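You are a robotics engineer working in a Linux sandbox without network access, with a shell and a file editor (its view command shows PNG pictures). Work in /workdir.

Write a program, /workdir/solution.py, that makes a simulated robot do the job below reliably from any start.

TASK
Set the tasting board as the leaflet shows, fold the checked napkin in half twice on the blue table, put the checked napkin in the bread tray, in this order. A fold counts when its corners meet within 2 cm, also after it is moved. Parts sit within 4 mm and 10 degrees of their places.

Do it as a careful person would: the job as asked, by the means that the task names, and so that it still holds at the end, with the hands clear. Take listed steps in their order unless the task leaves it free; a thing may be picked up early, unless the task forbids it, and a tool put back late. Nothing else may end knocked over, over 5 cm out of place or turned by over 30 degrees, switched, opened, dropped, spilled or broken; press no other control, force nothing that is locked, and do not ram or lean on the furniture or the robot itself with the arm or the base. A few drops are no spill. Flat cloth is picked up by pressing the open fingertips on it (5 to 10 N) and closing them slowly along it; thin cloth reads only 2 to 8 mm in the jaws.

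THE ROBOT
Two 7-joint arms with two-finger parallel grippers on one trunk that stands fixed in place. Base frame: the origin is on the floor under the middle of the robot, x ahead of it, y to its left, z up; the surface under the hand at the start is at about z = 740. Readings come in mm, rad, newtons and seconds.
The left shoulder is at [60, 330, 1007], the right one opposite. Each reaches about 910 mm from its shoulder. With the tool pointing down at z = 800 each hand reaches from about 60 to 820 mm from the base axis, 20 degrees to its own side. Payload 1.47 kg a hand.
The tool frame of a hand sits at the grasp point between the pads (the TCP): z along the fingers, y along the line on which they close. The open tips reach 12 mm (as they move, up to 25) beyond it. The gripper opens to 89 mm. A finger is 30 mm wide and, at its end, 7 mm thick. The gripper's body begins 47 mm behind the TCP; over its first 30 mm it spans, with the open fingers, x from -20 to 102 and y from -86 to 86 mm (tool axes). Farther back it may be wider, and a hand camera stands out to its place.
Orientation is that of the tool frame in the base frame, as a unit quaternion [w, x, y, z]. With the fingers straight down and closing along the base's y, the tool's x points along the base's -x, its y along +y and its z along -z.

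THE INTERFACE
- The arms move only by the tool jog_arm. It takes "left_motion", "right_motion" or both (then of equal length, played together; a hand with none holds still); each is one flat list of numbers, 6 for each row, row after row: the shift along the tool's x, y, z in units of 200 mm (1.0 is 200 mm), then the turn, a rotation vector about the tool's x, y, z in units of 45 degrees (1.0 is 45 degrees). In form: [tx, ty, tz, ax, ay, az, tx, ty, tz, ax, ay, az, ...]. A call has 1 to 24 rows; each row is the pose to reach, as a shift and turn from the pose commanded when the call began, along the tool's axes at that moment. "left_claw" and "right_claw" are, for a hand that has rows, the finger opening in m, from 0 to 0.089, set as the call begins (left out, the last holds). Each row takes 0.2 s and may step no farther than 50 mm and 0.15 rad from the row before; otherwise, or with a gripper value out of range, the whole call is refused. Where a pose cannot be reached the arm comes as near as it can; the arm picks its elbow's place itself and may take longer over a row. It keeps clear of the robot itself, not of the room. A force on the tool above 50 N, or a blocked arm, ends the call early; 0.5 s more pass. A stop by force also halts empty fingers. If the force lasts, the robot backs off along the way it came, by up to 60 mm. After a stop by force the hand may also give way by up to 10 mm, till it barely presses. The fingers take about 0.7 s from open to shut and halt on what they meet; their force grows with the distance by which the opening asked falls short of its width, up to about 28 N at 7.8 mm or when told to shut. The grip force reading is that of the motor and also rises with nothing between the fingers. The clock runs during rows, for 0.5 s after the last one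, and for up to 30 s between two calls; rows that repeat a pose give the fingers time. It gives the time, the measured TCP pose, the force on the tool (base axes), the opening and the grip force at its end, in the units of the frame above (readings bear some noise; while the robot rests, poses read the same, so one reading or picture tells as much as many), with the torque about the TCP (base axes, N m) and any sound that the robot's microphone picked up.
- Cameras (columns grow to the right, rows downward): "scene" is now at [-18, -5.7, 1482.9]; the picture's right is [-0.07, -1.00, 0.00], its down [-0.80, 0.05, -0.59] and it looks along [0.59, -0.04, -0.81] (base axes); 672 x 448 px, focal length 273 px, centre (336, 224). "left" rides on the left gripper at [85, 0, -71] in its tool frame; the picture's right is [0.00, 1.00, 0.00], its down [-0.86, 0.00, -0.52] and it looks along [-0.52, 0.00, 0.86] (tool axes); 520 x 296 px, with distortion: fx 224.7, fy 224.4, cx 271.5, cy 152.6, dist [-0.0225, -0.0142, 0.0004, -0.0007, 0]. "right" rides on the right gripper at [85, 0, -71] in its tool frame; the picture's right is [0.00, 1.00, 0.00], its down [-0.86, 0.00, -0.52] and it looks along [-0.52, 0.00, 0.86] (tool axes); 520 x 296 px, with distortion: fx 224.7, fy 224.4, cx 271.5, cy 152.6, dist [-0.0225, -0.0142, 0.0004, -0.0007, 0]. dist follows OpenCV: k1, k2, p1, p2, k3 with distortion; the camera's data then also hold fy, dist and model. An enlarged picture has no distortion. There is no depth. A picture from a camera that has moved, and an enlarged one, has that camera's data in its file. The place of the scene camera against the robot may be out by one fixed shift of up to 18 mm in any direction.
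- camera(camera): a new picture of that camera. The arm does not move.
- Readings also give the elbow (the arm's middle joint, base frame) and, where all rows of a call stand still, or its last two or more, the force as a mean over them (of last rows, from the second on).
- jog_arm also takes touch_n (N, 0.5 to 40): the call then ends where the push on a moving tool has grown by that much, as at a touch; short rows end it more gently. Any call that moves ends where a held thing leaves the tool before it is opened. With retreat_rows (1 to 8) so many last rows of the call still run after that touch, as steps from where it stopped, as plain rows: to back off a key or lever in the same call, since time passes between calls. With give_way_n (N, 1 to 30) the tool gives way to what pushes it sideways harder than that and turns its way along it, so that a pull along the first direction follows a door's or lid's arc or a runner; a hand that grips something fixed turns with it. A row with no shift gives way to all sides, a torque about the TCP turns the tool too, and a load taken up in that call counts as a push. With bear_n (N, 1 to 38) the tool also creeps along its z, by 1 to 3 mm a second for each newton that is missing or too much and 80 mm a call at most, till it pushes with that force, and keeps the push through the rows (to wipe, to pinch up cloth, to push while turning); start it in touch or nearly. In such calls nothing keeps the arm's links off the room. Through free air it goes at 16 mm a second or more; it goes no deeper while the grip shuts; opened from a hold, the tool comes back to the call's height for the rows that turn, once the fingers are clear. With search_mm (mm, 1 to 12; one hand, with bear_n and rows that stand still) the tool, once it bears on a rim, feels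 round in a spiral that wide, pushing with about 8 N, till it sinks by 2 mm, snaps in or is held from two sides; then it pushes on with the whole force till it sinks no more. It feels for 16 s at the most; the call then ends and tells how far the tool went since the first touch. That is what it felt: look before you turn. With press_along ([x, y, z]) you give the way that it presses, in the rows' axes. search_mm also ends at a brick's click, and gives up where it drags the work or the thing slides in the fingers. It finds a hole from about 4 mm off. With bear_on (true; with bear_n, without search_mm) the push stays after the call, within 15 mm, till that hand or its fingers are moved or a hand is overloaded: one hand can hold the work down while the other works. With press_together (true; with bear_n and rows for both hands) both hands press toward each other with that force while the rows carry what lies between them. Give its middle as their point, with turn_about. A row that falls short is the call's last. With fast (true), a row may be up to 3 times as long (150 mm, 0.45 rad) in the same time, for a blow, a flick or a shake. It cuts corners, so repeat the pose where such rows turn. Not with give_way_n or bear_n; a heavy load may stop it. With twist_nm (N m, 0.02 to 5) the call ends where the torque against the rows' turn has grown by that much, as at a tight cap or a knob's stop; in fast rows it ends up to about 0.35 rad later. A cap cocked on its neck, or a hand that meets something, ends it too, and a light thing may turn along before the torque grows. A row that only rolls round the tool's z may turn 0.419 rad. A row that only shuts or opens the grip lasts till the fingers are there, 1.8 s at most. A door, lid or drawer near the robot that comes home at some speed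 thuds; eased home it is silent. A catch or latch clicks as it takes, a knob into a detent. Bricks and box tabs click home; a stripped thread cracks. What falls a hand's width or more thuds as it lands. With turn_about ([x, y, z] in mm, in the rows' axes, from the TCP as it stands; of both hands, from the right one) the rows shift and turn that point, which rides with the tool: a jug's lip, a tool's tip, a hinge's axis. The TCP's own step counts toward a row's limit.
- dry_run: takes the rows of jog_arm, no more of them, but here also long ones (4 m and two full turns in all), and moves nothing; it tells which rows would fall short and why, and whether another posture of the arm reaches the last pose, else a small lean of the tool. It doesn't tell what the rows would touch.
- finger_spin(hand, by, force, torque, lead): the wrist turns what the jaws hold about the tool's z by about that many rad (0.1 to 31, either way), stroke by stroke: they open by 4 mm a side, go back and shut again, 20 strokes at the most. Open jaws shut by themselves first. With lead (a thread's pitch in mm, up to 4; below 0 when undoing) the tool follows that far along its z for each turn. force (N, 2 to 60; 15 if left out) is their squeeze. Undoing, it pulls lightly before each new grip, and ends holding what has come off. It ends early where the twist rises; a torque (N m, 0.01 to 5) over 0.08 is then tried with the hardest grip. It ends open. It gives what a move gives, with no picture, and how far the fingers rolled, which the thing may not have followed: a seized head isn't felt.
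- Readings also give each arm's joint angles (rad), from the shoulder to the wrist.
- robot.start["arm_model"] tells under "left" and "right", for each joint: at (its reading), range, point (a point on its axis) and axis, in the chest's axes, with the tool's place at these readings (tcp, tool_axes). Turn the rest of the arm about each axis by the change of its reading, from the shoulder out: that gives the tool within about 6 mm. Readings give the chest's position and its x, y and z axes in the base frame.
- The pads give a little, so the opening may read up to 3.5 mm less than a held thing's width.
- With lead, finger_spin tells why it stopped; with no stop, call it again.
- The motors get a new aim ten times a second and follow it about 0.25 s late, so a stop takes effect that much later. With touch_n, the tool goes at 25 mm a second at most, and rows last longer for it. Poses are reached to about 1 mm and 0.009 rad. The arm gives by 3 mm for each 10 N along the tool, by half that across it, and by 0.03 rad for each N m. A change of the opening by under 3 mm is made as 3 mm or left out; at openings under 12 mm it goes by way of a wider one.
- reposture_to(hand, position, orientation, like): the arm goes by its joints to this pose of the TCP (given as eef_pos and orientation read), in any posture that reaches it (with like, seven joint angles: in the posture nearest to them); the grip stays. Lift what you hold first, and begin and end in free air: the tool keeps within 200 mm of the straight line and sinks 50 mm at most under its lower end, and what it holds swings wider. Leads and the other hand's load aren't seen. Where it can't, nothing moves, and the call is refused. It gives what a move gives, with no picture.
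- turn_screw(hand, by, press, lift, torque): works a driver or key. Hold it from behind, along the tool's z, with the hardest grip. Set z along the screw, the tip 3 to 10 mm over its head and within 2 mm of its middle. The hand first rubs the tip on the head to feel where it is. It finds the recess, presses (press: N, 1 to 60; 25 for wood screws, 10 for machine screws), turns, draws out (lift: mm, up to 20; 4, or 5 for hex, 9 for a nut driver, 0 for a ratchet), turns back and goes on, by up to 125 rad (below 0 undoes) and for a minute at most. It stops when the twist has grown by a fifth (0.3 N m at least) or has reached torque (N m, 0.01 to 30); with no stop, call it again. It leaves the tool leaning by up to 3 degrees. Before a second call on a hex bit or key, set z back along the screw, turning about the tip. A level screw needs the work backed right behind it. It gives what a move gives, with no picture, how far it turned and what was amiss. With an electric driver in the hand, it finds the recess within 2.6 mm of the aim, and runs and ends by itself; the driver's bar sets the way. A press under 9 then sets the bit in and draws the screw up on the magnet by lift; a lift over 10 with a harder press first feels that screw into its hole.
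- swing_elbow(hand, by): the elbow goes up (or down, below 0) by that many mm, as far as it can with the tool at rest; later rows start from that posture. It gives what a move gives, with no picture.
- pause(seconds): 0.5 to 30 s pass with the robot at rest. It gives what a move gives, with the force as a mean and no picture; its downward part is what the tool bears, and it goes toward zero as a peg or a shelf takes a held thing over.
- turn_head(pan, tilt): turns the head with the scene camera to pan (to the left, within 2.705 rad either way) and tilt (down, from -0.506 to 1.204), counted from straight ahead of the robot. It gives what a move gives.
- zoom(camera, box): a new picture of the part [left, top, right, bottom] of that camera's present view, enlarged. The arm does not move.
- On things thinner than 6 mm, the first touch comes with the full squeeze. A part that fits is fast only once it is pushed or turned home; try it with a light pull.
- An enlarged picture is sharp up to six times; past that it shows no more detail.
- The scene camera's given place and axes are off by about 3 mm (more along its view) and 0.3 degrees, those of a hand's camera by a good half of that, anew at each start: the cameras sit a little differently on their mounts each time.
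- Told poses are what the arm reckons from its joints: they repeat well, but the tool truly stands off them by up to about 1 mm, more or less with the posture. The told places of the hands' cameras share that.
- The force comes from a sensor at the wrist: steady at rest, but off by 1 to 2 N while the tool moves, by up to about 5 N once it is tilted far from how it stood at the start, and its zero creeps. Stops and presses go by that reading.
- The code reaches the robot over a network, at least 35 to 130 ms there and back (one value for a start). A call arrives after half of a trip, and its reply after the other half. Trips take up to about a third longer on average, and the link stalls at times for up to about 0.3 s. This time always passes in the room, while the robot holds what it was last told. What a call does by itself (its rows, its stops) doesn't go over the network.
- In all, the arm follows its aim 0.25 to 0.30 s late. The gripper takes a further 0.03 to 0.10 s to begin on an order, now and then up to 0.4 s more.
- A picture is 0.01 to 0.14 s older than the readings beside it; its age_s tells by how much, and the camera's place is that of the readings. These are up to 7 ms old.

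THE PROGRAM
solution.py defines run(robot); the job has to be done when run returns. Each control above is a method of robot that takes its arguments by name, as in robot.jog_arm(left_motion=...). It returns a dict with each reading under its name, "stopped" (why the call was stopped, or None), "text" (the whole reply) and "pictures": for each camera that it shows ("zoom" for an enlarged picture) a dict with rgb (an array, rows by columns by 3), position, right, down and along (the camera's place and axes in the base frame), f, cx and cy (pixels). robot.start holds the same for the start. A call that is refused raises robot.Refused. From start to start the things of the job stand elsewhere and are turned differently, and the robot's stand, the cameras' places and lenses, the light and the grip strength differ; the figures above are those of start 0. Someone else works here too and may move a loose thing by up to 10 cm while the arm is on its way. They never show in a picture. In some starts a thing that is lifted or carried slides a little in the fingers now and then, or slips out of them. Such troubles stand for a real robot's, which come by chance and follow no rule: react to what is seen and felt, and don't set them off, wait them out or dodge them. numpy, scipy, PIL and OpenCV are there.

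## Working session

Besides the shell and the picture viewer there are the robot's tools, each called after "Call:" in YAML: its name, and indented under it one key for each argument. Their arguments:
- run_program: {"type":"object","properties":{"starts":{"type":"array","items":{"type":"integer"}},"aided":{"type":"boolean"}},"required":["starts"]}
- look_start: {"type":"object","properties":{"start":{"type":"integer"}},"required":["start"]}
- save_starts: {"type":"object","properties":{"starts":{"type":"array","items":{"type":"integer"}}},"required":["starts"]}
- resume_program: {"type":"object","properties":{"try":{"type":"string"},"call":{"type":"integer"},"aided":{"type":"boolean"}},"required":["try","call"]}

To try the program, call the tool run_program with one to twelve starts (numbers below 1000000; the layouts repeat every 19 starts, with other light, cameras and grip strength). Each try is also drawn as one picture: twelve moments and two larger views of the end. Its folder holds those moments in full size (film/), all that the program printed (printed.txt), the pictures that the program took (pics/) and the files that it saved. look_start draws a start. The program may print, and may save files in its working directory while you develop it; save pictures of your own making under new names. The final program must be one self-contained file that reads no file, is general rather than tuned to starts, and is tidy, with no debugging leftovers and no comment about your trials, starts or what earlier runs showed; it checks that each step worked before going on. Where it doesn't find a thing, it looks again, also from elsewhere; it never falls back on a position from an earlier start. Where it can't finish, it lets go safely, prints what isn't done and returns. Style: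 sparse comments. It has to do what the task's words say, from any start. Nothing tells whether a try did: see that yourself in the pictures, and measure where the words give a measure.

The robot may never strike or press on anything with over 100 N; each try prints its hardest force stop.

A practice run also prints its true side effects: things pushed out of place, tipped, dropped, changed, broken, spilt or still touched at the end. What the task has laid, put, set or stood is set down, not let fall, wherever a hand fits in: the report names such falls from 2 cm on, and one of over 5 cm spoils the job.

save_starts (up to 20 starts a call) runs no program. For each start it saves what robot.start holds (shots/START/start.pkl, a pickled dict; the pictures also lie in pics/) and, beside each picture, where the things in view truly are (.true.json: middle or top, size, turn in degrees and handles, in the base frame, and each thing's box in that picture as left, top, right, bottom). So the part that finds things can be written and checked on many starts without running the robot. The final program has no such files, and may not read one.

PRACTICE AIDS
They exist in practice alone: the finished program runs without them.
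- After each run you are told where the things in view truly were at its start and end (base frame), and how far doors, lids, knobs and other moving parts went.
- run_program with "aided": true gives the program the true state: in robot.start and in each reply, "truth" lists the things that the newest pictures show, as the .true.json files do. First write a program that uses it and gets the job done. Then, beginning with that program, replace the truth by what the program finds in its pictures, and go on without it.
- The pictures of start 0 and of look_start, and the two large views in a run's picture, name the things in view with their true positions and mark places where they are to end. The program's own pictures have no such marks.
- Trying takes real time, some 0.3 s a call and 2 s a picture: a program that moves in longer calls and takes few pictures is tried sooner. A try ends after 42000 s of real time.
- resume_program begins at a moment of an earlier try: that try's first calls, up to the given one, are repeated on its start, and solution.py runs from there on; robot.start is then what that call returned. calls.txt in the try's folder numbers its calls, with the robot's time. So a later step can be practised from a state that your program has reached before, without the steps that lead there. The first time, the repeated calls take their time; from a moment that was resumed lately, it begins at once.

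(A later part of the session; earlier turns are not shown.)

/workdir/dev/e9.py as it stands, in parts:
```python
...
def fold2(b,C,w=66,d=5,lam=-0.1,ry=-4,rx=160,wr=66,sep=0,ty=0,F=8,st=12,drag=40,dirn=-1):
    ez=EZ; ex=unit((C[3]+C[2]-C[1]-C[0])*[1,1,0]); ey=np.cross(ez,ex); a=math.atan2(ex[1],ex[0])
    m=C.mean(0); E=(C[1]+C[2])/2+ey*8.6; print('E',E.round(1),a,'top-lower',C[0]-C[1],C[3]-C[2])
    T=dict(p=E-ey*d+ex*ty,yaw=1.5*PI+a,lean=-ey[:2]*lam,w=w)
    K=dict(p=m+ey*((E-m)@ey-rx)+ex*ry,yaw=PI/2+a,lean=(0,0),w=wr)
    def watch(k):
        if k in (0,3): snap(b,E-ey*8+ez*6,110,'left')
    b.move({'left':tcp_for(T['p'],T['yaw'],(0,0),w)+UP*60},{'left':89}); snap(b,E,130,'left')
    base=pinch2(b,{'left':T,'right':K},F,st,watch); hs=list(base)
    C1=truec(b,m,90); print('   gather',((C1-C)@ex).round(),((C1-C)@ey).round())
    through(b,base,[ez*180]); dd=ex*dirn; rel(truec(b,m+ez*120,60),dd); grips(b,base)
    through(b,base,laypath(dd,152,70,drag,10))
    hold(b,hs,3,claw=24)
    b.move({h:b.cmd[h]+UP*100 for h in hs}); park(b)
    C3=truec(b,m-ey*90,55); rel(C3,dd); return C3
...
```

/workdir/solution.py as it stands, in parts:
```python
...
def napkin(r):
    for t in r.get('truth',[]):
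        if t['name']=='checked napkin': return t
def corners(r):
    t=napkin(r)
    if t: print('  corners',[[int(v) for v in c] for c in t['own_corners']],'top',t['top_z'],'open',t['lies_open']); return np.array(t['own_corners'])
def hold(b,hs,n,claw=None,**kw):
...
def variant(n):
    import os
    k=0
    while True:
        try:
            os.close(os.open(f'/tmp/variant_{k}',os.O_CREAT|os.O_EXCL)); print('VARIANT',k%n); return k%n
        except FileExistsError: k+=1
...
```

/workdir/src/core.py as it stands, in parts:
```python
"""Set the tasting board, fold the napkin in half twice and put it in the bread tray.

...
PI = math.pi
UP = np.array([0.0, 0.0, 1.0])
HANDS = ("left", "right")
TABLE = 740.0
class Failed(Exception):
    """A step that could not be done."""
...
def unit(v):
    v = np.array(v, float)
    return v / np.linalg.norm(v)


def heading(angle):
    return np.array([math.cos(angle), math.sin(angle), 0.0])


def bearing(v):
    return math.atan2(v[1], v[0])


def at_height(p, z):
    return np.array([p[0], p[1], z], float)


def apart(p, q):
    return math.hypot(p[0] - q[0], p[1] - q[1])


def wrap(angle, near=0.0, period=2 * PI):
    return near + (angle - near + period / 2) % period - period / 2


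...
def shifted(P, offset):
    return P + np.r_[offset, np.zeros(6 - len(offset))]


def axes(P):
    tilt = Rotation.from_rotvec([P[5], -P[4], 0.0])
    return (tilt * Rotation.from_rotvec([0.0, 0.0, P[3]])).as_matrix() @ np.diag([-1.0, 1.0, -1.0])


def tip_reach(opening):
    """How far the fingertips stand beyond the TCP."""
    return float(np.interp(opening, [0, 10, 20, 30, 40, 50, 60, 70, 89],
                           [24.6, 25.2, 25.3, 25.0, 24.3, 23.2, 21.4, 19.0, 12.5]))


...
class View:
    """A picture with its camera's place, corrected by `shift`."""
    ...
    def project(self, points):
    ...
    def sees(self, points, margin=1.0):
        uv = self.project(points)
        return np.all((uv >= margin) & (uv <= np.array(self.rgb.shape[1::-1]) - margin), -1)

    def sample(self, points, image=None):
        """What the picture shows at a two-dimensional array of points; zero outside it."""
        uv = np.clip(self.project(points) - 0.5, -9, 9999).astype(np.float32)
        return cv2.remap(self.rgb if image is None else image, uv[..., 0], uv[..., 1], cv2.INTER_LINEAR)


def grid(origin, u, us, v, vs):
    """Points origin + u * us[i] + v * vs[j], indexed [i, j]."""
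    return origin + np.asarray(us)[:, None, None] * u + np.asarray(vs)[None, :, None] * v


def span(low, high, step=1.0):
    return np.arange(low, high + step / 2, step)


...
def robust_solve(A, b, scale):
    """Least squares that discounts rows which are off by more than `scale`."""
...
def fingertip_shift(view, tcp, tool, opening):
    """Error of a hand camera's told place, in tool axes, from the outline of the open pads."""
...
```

```bash
cd /workdir && cat >> src/core.py <<'E'


def colour_gain(rgb):
    """Channel gains that take out a camera's colour cast, with the blue table as the reference."""
    pixels = np.asarray(rgb, np.float32).reshape(-1, 3)
    blue = pixels[(pixels[:, 2] > 1.35 * pixels[:, 0] + 5) & (pixels[:, 2] > pixels[:, 1] + 5)]
    if len(blue) < 500:
        return np.ones(3, np.float32)
    return np.array([40, 52, 72], np.float32) / np.maximum(np.median(blue, 0), 5)


# ---------------------------------------------------------------- the robot

class Arms:
    """Moves the hands by poses in the base frame and takes calibrated pictures."""

    def __init__(self, robot):
        self.robot = robot
        self.last = robot.start
        self.yaw = {h: PI + s * self.last[h + "_joint angles"][6] for h, s in zip(HANDS, (1, -1))}
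        self.lens = {c: self.last["pictures"][c] for c in HANDS + ("scene",)}
        self.gain = {c: colour_gain(p["rgb"]) for c, p in self.lens.items()}
        self.shift = {c: np.zeros(3) for c in self.lens}
        self.mount = {}
        for h in HANDS:
            view, tool = View(self.lens[h]), self.tool(h)
            self.mount[h] = ((view.eye - self.tcp(h)) @ tool, view.axes @ tool)

    def tcp(self, hand):
        return np.array(self.last[hand + "_eef_pos"], float)

    def tool(self, hand):
        w, x, y, z = self.last[hand + "_orientation"]
        return Rotation.from_quat([x, y, z, w]).as_matrix()

    def width(self, hand):
        return self.last[hand + "_width"]

    def force(self, hand):
        return np.array(self.last[hand + "_wrist_force"], float)

    def pose(self, hand):
        tool = self.tool(hand)
        down = tool[:, 2]
        lean = down[:2] * math.acos(np.clip(-down[2], -1, 1)) / max(math.hypot(*down[:2]), 1e-9)
        upright = Rotation.from_rotvec([-lean[1], lean[0], 0]).apply(-tool[:, 0])
        self.yaw[hand] = wrap(bearing(upright), self.yaw[hand])
        return pose(self.tcp(hand), self.yaw[hand], lean)

    def rows(self, hand, path):
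        tcp, tool = self.tcp(hand), self.tool(hand)
        rows = [np.r_[(P[:3] - tcp) @ tool / 200, Rotation.from_matrix(tool.T @ axes(P)).as_rotvec() / (PI / 4)]
                for P in path]
        return [float(v) for v in np.ravel(rows)]

    def play(self, paths, claws=None, **options):
        """Runs equally long paths, a pose for each row. Returns why they were stopped, or None."""
        count = len(next(iter(paths.values())))
        for first in range(0, count, 24):
            call = dict(options)
            for h, path in paths.items():
                call[h + "_motion"] = self.rows(h, path[first:first + 24])
                if claws and h in claws:
                    call[h + "_claw"] = claws[h] / 1000
            self.last = self.robot.jog_arm(**call)
            for h, path in paths.items():
                goal = path[first:first + 24][-1]
                reached = np.linalg.norm(self.tcp(h) - goal[:3]) < 12
                if reached:
                    self.yaw[h] = goal[3]
                self.pose(h)
                if not (reached or options or self.last["stopped"]):
                    raise Failed(f"the {h} arm does not reach {goal[:3].round()}")
            if self.last["stopped"]:
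                if not options:
                    raise Failed(f"an arm was stopped: {self.last['stopped']}")
                return self.last["stopped"]
        return None

    def follow(self, routes, claws=None, step=40.0, rest=0, **options):
        """Takes the hands together through their waypoints, then waits for `rest` rows."""
        now = {h: self.pose(h) for h in routes}
        paths = {h: [] for h in routes}
        for goals in zip(*routes.values()):
            change = {h: g - now[h] for h, g in zip(routes, goals)}
            count = max(math.ceil(max(np.linalg.norm(c[:3]) / step, (abs(c[3]) + np.linalg.norm(c[4:])) / 0.13, 1))
                        for c in change.values())
            for h, c in change.items():
                paths[h] += [now[h] + c * i / count for i in range(1, count + 1)]
                now[h] = now[h] + c
        return self.play({h: p + p[-1:] * rest for h, p in paths.items()}, claws, **options)

    def move(self, goals, claws=None, **options):
        return self.follow({h: [g] for h, g in goals.items()}, claws, **options)

    def shift_by(self, hands, offset, claws=None, **options):
        return self.move({h: shifted(self.pose(h), offset) for h in hands}, claws, **options)

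    def grip(self, claws, rest=3):
        self.shift_by(claws, [0, 0, 0], claws, rest=rest)

    def park(self, hands=HANDS, yaws=None):
        """Takes the hands up and to the sides, out of the scene camera's way."""
        routes = {}
        for h in hands:
            now = self.pose(h)
            aside = pose([260, 600 if h == "left" else -600, 960], (yaws or {}).get(h, PI))
            routes[h] = [pose(at_height(now, max(now[2], 900)), now[3]), aside]
        self.follow(routes)

    def look(self, camera, around=None, radius=0.0):
        """A picture; enlarged to a level square of that half size if `around` is given."""
        guess = View(self.lens[camera], self.shift[camera])
        if camera in HANDS:
            place, turn = self.mount[camera]
            guess.eye = self.tcp(camera) + self.tool(camera) @ (place + self.shift[camera])
            guess.axes = turn @ self.tool(camera).T
        if around is None:
            picture = self.robot.camera(camera=camera)["pictures"][camera]
        else:
            square = np.reshape(around, (-1, 1, 3)) + radius * np.array([[1, 1, 0], [1, -1, 0], [-1, 1, 0], [-1, -1, 0]])
            size = np.array(guess.rgb.shape[1::-1], float)
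            uv = np.clip(guess.project(square).reshape(-1, 2), 0, size)
            half = size * np.clip((np.ptp(uv, axis=0) / size).max(), 1 / 6, 1) / 2
            middle = np.clip((uv.min(0) + uv.max(0)) / 2, half, size - half)
            box = [int(round(v)) for v in np.r_[middle - half, middle + half]]
            picture = self.robot.zoom(camera=camera, box=box)["pictures"]["zoom"]
        view = View(picture, self.tool(camera) @ self.shift[camera] if camera in HANDS else self.shift[camera])
        view.rgb *= self.gain[camera]
        return view

    def calibrate_hand(self, hand):
        """Ties a hand's camera to its fingertips; the jaws are open and over the table."""
        tips = self.tcp(hand) + np.array([[0, s * 45, 0] for s in (-1, 1)]) @ self.tool(hand).T
        self.shift[hand] = np.zeros(3)
        shift, share = fingertip_shift(self.look(hand, tips, 22), self.tcp(hand), self.tool(hand), self.width(hand))
        if share > 0.4 and np.linalg.norm(shift) < 12:
            self.shift[hand] = shift

    def calibrate_scene(self, view, seen, true):
        """Corrects the scene camera's place by points that a hand's camera has measured too."""
        rays = [unit(p - view.eye) for p in seen]
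        A = np.vstack([np.eye(3) - np.outer(r, r) for r in rays] + [0.03 * np.eye(3)])
        b = np.concatenate([(np.eye(3) - np.outer(r, r)) @ (p - view.eye) for r, p in zip(rays, true)] + [np.zeros(3)])
        self.shift["scene"] = view.eye + robust_solve(A, b, 1.5)[0] - self.lens["scene"]["position"]
E
cat > src/cloth.py <<'E'


# ---------------------------------------------------------------- seeing the napkin

X, Y = heading(0), heading(PI / 2)
CHECK = 15.0
CLOTH = TABLE + 1


def channels(rgb):
    return np.moveaxis(rgb + 3, -1, 0)


def largest(mask):
    labels, count = ndimage.label(mask)
    return labels == 1 + np.argmax(np.bincount(labels.ravel())[1:]) if count else mask


class Cloth:
    """The napkin's outline and checks as a picture shows them around a point."""

    def __init__(self, view, near, radius, step=1.0):
        self.view, self.origin, self.radius, self.step = view, np.array(near, float), radius, step
        steps = span(-radius, radius, step)
        points = grid(self.origin, X, steps, Y, steps)
        r, g, b = channels(cv2.GaussianBlur(view.sample(points), (0, 0), 0.8))
        red = ndimage.binary_opening((r > 2 * g) & (g < 1.4 * b) & (r > 25), np.ones((int(4 / step),) * 2))
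        near_red = ndimage.distance_transform_edt(~red) * step < 25 if red.any() else red
        mask = near_red & (r > 0.88 * b) & ((g < 1.33 * b) | (r > 2 * g)) & ((r > 1.3 * g) | (r > 60))
        mask = ndimage.binary_opening(mask & view.sees(points), np.ones((int(3 / step),) * 2))
        self.mask = ndimage.binary_fill_holes(largest(ndimage.binary_closing(mask, np.ones((3, 3)))))
        self.points = points[self.mask]
        self.area = len(self.points) * step ** 2

    def frame(self):
        """Middle, forward and leftward axes and size of the rectangle round the outline."""
        angle = wrap(math.radians(cv2.minAreaRect(self.points[:, :2].astype(np.float32))[2]), 0, PI / 2)
        ahead, left = heading(angle), heading(angle + PI / 2)
        uv = (self.points - self.origin) @ np.array([ahead, left]).T
        middle = (uv.min(0) + uv.max(0)) / 2
        return self.origin + middle[0] * ahead + middle[1] * left, ahead, left, np.ptp(uv, axis=0)

    def corner(self, outward):
        return self.points[np.argmax(self.points @ outward)] + 0.5 * self.step * unit(outward)

    def edge(self, p, outward, reach=25.0):
        """Where the outline crosses the line through p, within `reach` of it."""
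        steps = span(-reach, reach, self.step / 2)
        index = (p + steps[:, None] * outward - self.origin)[:, :2] / self.step + self.radius / self.step
        inside = ndimage.map_coordinates(self.mask.astype(np.float32), index.T, order=1) > 0.5
        if not inside.any() or inside[-1]:
            raise Failed("the napkin's edge is not where it was")
        return p + steps[np.flatnonzero(inside)[-1]] * outward

    def check_line(self, p, along, band, sign=None):
        """The border between two checks nearest to p, and its sign: +1 where red follows white."""
        steps = span(-2.2 * CHECK, 2.2 * CHECK, 0.5)
        r, g, b = channels(self.view.sample(grid(p, along, steps, np.cross(UP, along), span(-band, band, 0.5))))
        redness, window = np.log(r / g).mean(1), np.hanning(len(steps))
        wave = np.sum(window * (redness - np.average(redness, weights=window)) * np.exp(-1j * PI * steps / CHECK))
        rising = -np.angle(wave) * CHECK / PI - CHECK / 2
        offsets = {1: wrap(rising, 0, 2 * CHECK), -1: wrap(rising + CHECK, 0, 2 * CHECK)}
        sign = sign or min(offsets, key=lambda s: abs(offsets[s]))
        return p + offsets[sign] * along, sign


def find_cloth(arms, z=CLOTH):
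    """The napkin as the scene camera sees it; the hands have to be out of the way."""
    rough = Cloth(arms.look("scene"), [520, 100, z], 600, 2.0)
    if rough.area < 8000:
        raise Failed("the napkin is not in sight")
    middle, _, _, size = rough.frame()
    radius = size.max() * 0.55 + 25
    return Cloth(arms.look("scene", middle, radius), middle, radius + 20)


# ---------------------------------------------------------------- handling the napkin

def fingertips_at(p, yaw, opening, lean=(0.0, 0.0)):
    """The pose that puts the lowest edge of the fingertips at p."""
    P = pose(p, yaw, lean)
    tool = axes(P)
    corner = -13 * np.sign(tool[2, 0]) if abs(tool[2, 0]) > 0.03 else 0.0
    return shifted(P, -tool @ [corner, 0, tip_reach(opening)])


def touch_down(arms, goals):
    """Lowers the hands, one after the other, till the fingertips touch."""
    arms.move({h: shifted(P, 11 * UP) for h, P in goals.items()})
    for h, P in goals.items():
        if not arms.move({h: shifted(P, -10 * UP)}, touch_n=2.5):
            raise Failed("no surface under the fingertips")


def pinch(arms, goals, opening, force, stride, drift=np.zeros(3)):
    """Presses the open fingertips on the cloth and closes them along it.

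    With `drift` the hand moves along, so that the finger on that side stays put.
    Returns the poses at the pinch.
    """
    def pressing(gap):
        now = {}
        for h, P in goals.items():
            down = axes(P)[:, 2]
            now[h] = shifted(P, drift * (opening - max(gap, 6)) / 2 + down * (arms.tcp(h)[2] - P[2]) / down[2])
        return now

    touch_down(arms, goals)
    arms.move(pressing(opening), rest=3, bear_n=force)
    for gap in [*np.linspace(opening, 14, math.ceil((opening - 14) / stride) + 1)[1:], 0]:
        arms.play({h: [P] for h, P in pressing(gap).items()}, {h: gap for h in goals}, bear_n=force)
    arms.grip({h: 0 for h in goals}, rest=0)
    base = pressing(0)
    arms.move({h: shifted(P, 12 * UP) for h, P in base.items()})
    return base


def holds_cloth(arms, hands):
    return all(1.0 < arms.width(h) < 13 for h in hands)


def let_go(arms, hands):
    arms.grip({h: 24 for h in hands}, rest=2)
    arms.shift_by(hands, 100 * UP)


def lay_down(arms, base, way, hang, end, drag, tilt=0.0):
    """Lifts the pinched line till the halves hang together, and lays them down along `way`.

    The hands finish at the offset `end` from the pinch.
    """
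    def route(points):
        return {h: [shifted(P, np.r_[end + (s - hang - drag) * way + z * UP, 0, -lean * tilt * way[:2]])
                    for s, z, lean in points] for h, P in base.items()}

    arms.follow({h: [shifted(P, (hang + 27) * UP)] for h, P in base.items()}, step=20)
    if not holds_cloth(arms, base):
        return False
    arms.follow(route([(-25, hang + 25, 0), (0, hang - 2, 0), (0.3 * hang, 0.72 * hang, 0.3),
                       (0.6 * hang, 0.42 * hang, 0.7), (0.85 * hang, 0.2 * hang, 1),
                       (hang + 0.3 * drag, 14, 1), (hang + drag, 10, 1)]), step=20)
    return holds_cloth(arms, base)


def first_fold(arms):
    """Lifts the napkin by its middle line and lays it down with the far half underneath.

    Returns the sign of the check line that crosses the strip in its middle.
    """
    rough = find_cloth(arms)
    middle, ahead, left, size = rough.frame()
    outward = {"left": left, "right": -left}
    yaw = 1.5 * PI + bearing(ahead)
    arms.move({h: pose(at_height(middle + o * (size[1] / 2 - 25), 890), yaw) for h, o in outward.items()},
              {h: 89 for h in HANDS}, rest=2)
    seen, corners, sides = [], [], {}
    for h, o in outward.items():
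        arms.calibrate_hand(h)
        sides[h] = Cloth(arms.look(h), middle + o * size[1] / 2, 250)
        for d in (o + ahead, o - ahead):
            seen.append(rough.corner(d))
            corners.append(sides[h].corner(d))
    far_left, near_left, far_right, near_right = corners
    arms.calibrate_scene(rough.view, seen, corners)
    rough = find_cloth_again = Cloth(arms.look("scene") if False else rough.view, middle, 260)
    across = rough.check_line((seen[1] + seen[3]) / 2 + 25 * ahead, left, 10)[1]
    spots, sign = {}, None
    for h, p in (("left", (far_left + near_left) / 2), ("right", (far_right + near_right) / 2)):
        spots[h], sign = sides[h].check_line(sides[h].edge(p, outward[h]) - 20.5 * outward[h], ahead, 10, sign)
    line = unit(spots["left"] - spots["right"])
    ahead = np.cross(line, UP)
    goals = {h: fingertips_at(p, 1.5 * PI + bearing(ahead), 40) for h, p in spots.items()}
    arms.move({h: shifted(P, 45 * UP) for h, P in goals.items()}, {h: 40 for h in HANDS})
    base = pinch(arms, goals, 40, 7, 40)
    centre = (spots["left"] + spots["right"]) / 2
    free_edge = np.clip(370 - centre[0], -130, -15)
    held = holds_cloth(arms, HANDS) and lay_down(arms, base, ahead, 170, (free_edge + 154) * ahead, 50)
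    let_go(arms, HANDS)
    if not held:
        raise Failed("the napkin slipped out")
    return across


def second_fold(arms, sign, tray):
    """Lifts the strip by the lower layer's edge and by the crease, and lays it down towards the tray."""
    arms.park(yaws={"left": PI, "right": 1.6 * PI})
    strip = find_cloth(arms)
    middle, ahead, left, size = strip.frame()
    near_left, near_right = strip.corner(left - ahead), strip.corner(-left - ahead)
    left = unit(near_left - near_right)
    ahead = np.cross(left, UP)
    tab = strip.edge((near_left + near_right) / 2, -ahead)
    ridge = strip.check_line(strip.edge(tab + size[0] * ahead, ahead, 35) - 26 * ahead, left, 10, sign)[0]
    goals = {"left": fingertips_at(ridge, PI + bearing(ahead), 66),
             "right": fingertips_at(tab + 4 * ahead, 2 * PI + bearing(ahead), 66, -0.1 * ahead[:2])}
    arms.move({h: shifted(P, 120 * UP) for h, P in goals.items()}, {h: 66 for h in HANDS})
    arms.move({h: shifted(P, 50 * UP) for h, P in goals.items()}, rest=2)
    close = Cloth(arms.look("right", tab + 10 * ahead, 60), tab, 70, 0.5)
    tab = close.check_line(close.edge(tab, -ahead, 12) + 3 * ahead, left, 1.5, sign)[0]
    ends = [close.edge(tab + s * 36 * left, -ahead, 15) for s in (1, -1)]
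    inward = np.cross(unit(ends[0] - ends[1]), UP)
    tab += ((ends[0] + ends[1]) / 2 - tab) @ inward * inward + 3.5 * inward
    close = Cloth(arms.look("left", ridge + 10 * ahead, 60), ridge, 70, 0.5)
    ridge = close.check_line(close.edge(ridge + 26 * ahead, ahead, 15) - 26 * ahead, left, 10, sign)[0]
    goals = {"left": fingertips_at(ridge, PI + bearing(ahead), 66),
             "right": fingertips_at(tab, 2 * PI + bearing(inward), 66, -0.1 * inward[:2])}
    base = pinch(arms, goals, 66, 8, 12)
    way = np.cross(UP, unit(ridge - tab))
    end = np.clip(150 - middle[1], 0, 125)
    held = holds_cloth(arms, HANDS) and lay_down(arms, base, way, 152, end * way, 45, TILT)
    let_go(arms, HANDS)
    if not held:
        raise Failed("the napkin slipped out")


def carry(arms, tray):
    """Takes the folded napkin by its spine and draws it low over the rim into the tray."""
    arms.park(yaws={"left": PI, "right": 1.5 * PI})
    packet = find_cloth(arms, CLOTH + 3)
    middle, ahead, left, size = packet.frame()
    spine = packet.edge(middle + left * size[1] / 2, left)
    arms.move({"left": shifted(fingertips_at(spine, PI + bearing(ahead), 30), 120 * UP)}, {"left": 30})
    arms.shift_by(["left"], -60 * UP, rest=2)
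    close = Cloth(arms.look("left", spine, 60), spine, 70, 0.5)
    ends = [close.edge(spine + s * 14 * ahead, left, 15) for s in (1, -1)]
    spine = (ends[0] + ends[1]) / 2
    goal = fingertips_at(spine - 7 * left - 2 * UP, PI + bearing(ahead), 30)
    base = pinch(arms, {"left": goal}, 30, 7, 12, -left)["left"]
    if not holds_cloth(arms, ["left"]):
        let_go(arms, ["left"])
        raise Failed("the napkin slipped out")
    centre, way = tray
    trail = 150.0
    start, finish = base[:3] - trail * left, centre + (80 - trail) * way
    pull = apart(start, finish)
    route = [shifted(base, 28 * UP + 6 * left)]
    for t in np.linspace(0, 1, 17)[1:]:
        ends = np.array([start, pull * left, finish, pull * way])
        p = np.array([2 * t**3 - 3 * t**2 + 1, t**3 - 2 * t**2 + t, 3 * t**2 - 2 * t**3, t**3 - t**2]) @ ends
        d = np.array([6 * t**2 - 6 * t, 3 * t**2 - 4 * t + 1, 6 * t - 6 * t**2, 3 * t**2 - 2 * t]) @ ends
        p = p + trail * heading(bearing(d))
        route.append(pose(at_height(p, base[2] + np.interp(t, [0.8, 1], [45, 14])), PI / 2 + bearing(d)))
    arms.follow({"left": route}, step=20)
    let_go(arms, ["left"])


TILT = 0.0
E
cat > dev/m_cloth.py <<'E'

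def variant(n):
    import os
    k=0
    while True:
        try: os.close(os.open(f'/tmp/variant_{k}',os.O_CREAT|os.O_EXCL)); return k%n
        except FileExistsError: k+=1
def truth(robot,name):
    for t in robot.camera(camera='scene')['truth']:
        if t['name']==name: return t
def report(robot,tag):
    C=np.array(truth(robot,'checked napkin')['own_corners']); m=C.mean(0)
    print(tag,'x',(C-m)[:,0].round().astype(int),'y',(C-m)[:,1].round().astype(int),'z',(C[:,2]-741).astype(int),'SPREAD',round(max(np.linalg.norm(p-q) for p in C for q in C))); return C
_pinch=pinch
def pinch(arms,goals,*a,**k):
    r=_pinch(arms,goals,*a,**k); print('  pinch',[(g[:2].round().astype(int).tolist(),arms.width(h)) for h,g in goals.items()]); return r
def run(robot):
    global TILT
    arms=Arms(robot); TILT=[0,0.5][variant(2)]; print('TILT',TILT)
    try:
        arms.park(yaws={'left':1.5*PI,'right':1.5*PI})
        t=truth(robot,'bread tray'); tray=(np.array(t['top'],float),heading(wrap(math.radians(t['yaw']),PI/2,PI/2)))
        sign=first_fold(arms); print('shift',{k:v.round(1).tolist() for k,v in arms.shift.items()},sign)
        C=np.array(truth(robot,'checked napkin')['own_corners']); print('top-lower',(C[0]-C[3])[:2],(C[1]-C[2])[:2])
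        second_fold(arms,sign,tray); report(robot,'fold2')
        carry(arms,tray); arms.park(['left']); C=report(robot,'tray'); d=C.mean(0)-tray[0]; print('corner in tray',round(d@tray[1]),round(d@np.cross(tray[1],UP)))
        arms.look('scene',tray[0],150)
    except (Failed,robot.Refused) as e: print('FAILED',e)
E
sed -i '/find_cloth_again/d' src/cloth.py
cat > mk.sh <<'E'
#!/bin/bash
cd /workdir; cat "$@" > solution.py; rm -f /tmp/variant_*; python3 -m py_compile solution.py
E
chmod +x mk.sh; ./mk.sh src/core.py src/cloth.py dev/m_cloth.py
```

```text
(no output)
```

Call:
run_program:
  starts: [0,13]
  aided: true

```text
start 0: the program ran to its end; ended at 95 s after 65 calls; force stops 0; side effects: none; picture: runs/053_start0/film.png
truly, at the start (base frame, mm): beer tasting board middle [652.0, -414.0, 751.0], turned -76.0 degrees; tasting glass middle [509.0, -237.0, 784.0], turned 14.0 degrees; wheat beer card middle [370.0, -408.0, 770.0], turned -90.0 degrees; tasting glass middle [485.0, -345.0, 784.0], turned -122.0 degrees; pale beer card middle [370.0, -275.0, 770.0], turned -90.0 degrees; tasting glass middle [328.0, -417.0, 784.0], turned -3.0 degrees; amber beer card middle [370.0, -474.0, 770.0], turned -90.0 degrees; tasting glass middle [508.0, -478.0, 784.0], turned 24.0 degrees; hoppy beer card middle [370.0, -342.0, 770.0], turned -90.0 degrees; checked napkin middle [516.0, 5.0, 740.0], its own corners [[325.0, 186.0, 741.0], [338.0, -176.0, 741.0], [698.0, -170.0, 741.0], [685.0, 193.0, 741.0]], 100% lying open; blue table top [645.0, -30.0, 740.0], turned -90.0 degrees; bread tray top [602.0, 366.0, 745.0], turned -98.0 degrees; leaflet middle [867.0, -378.0, 873.0], turned -86.0 degrees
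truly, at the end (base frame, mm): beer tasting board middle [652.0, -414.0, 751.0], turned -76.0 degrees; tasting glass middle [441.0, -234.0, 784.0], turned 2.0 degrees; wheat beer card middle [370.0, -408.0, 770.0], turned -90.0 degrees; tasting glass middle [485.0, -345.0, 784.0], turned -122.0 degrees; pale beer card middle [370.0, -275.0, 770.0], turned -90.0 degrees; tasting glass middle [328.0, -417.0, 784.0], turned -3.0 degrees; amber beer card middle [370.0, -474.0, 770.0], turned -90.0 degrees; tasting glass middle [508.0, -478.0, 784.0], turned 24.0 degrees; hoppy beer card middle [370.0, -342.0, 770.0], turned -90.0 degrees; checked napkin middle [471.0, 55.0, 745.0], its own corners [[389.0, -29.0, 741.0], [414.0, -51.0, 742.0], [417.0, -61.0, 741.0], [390.0, -34.0, 742.0]], 28% lying open; blue table top [645.0, -30.0, 740.0], turned -90.0 degrees; bread tray top [602.0, 366.0, 745.0], turned -98.0 degrees; bread tray middle [602.0, 366.0, 755.0], turned -98.0 degrees
TILT 0.5
  pinch [([505, 164], 2.0), ([518, -161], 2.0)]
shift {'left': [-1.3, -0.7, 0.8], 'right': [-2.3, 1.2, 1.5], 'scene': [6.2, -11.7, -11.3]} -1
top-lower [-7.  8.] [-6.  9.]
  pinch [([523, 6], 2.5), ([364, -3], 1.5)]
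fold2 x [-14  12  14 -13] y [ 15  -8 -17  10] z [0 1 0 1] SPREAD 43
  pinch [([456, 137], 0.0)]
FAILED the napkin slipped out

start 13: the program ran to its end; ended at 111 s after 70 calls; force stops 0; side effects: none; picture: runs/053_start13/film.png
truly, at the start (base frame, mm): beer tasting board middle [720.0, -357.0, 751.0], turned 90.0 degrees; tasting glass middle [601.0, -241.0, 784.0], turned 94.0 degrees; wheat beer card middle [420.0, -308.0, 770.0], turned -90.0 degrees; tasting glass middle [556.0, -419.0, 784.0], turned 150.0 degrees; pale beer card middle [420.0, -175.0, 770.0], turned -90.0 degrees; tasting glass middle [369.0, -139.0, 784.0], turned 109.0 degrees; amber beer card middle [420.0, -374.0, 770.0], turned -90.0 degrees; tasting glass middle [541.0, -335.0, 784.0], turned 166.0 degrees; hoppy beer card middle [420.0, -242.0, 770.0], turned -90.0 degrees; checked napkin middle [585.0, 50.0, 740.0], its own corners [[402.0, 240.0, 741.0], [399.0, -123.0, 741.0], [759.0, -133.0, 741.0], [762.0, 230.0, 741.0]], 100% lying open; blue table top [695.0, 70.0, 740.0], turned -90.0 degrees; bread tray top [612.0, 435.0, 745.0], turned -103.0 degrees
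truly, at the end (base frame, mm): beer tasting board middle [720.0, -357.0, 751.0], turned 90.0 degrees; tasting glass middle [601.0, -241.0, 784.0], turned 94.0 degrees; wheat beer card middle [420.0, -308.0, 770.0], turned -90.0 degrees; tasting glass middle [556.0, -419.0, 784.0], turned 150.0 degrees; pale beer card middle [420.0, -175.0, 770.0], turned -90.0 degrees; tasting glass middle [369.0, -139.0, 784.0], turned 109.0 degrees; amber beer card middle [420.0, -374.0, 770.0], turned -90.0 degrees; tasting glass middle [541.0, -335.0, 784.0], turned 166.0 degrees; hoppy beer card middle [420.0, -242.0, 770.0], turned -90.0 degrees; checked napkin middle [601.0, 440.0, 748.0], its own corners [[487.0, 388.0, 746.0], [493.0, 386.0, 749.0], [491.0, 386.0, 748.0], [496.0, 384.0, 747.0]], 27% lying open; blue table top [695.0, 70.0, 740.0], turned -90.0 degrees; bread tray top [612.0, 435.0, 745.0], turned -103.0 degrees; bread tray middle [612.0, 435.0, 755.0], turned -103.0 degrees
TILT 0
  pinch [([581, 208], 2.0), ([580, -115], 2.3)]
shift {'left': [-2.4, 0.1, 3.9], 'right': [-1.3, 1.3, -0.3], 'scene': [9.2, 0.2, -10.6]} -1
top-lower [-6.  9.] [-9. 10.]
  pinch [([592, 51], 2.7), ([432, 49], 2.0)]
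fold2 x [-8  3  1  3] y [ 8 -8 -4  4] z [0 3 1 1] SPREAD 19
  pinch [([535, 173], 2.7)]
tray x [-5  1 -1  4] y [ 2  0  0 -2] z [5 8 7 6] SPREAD 10
corner in tray -75 -106
```

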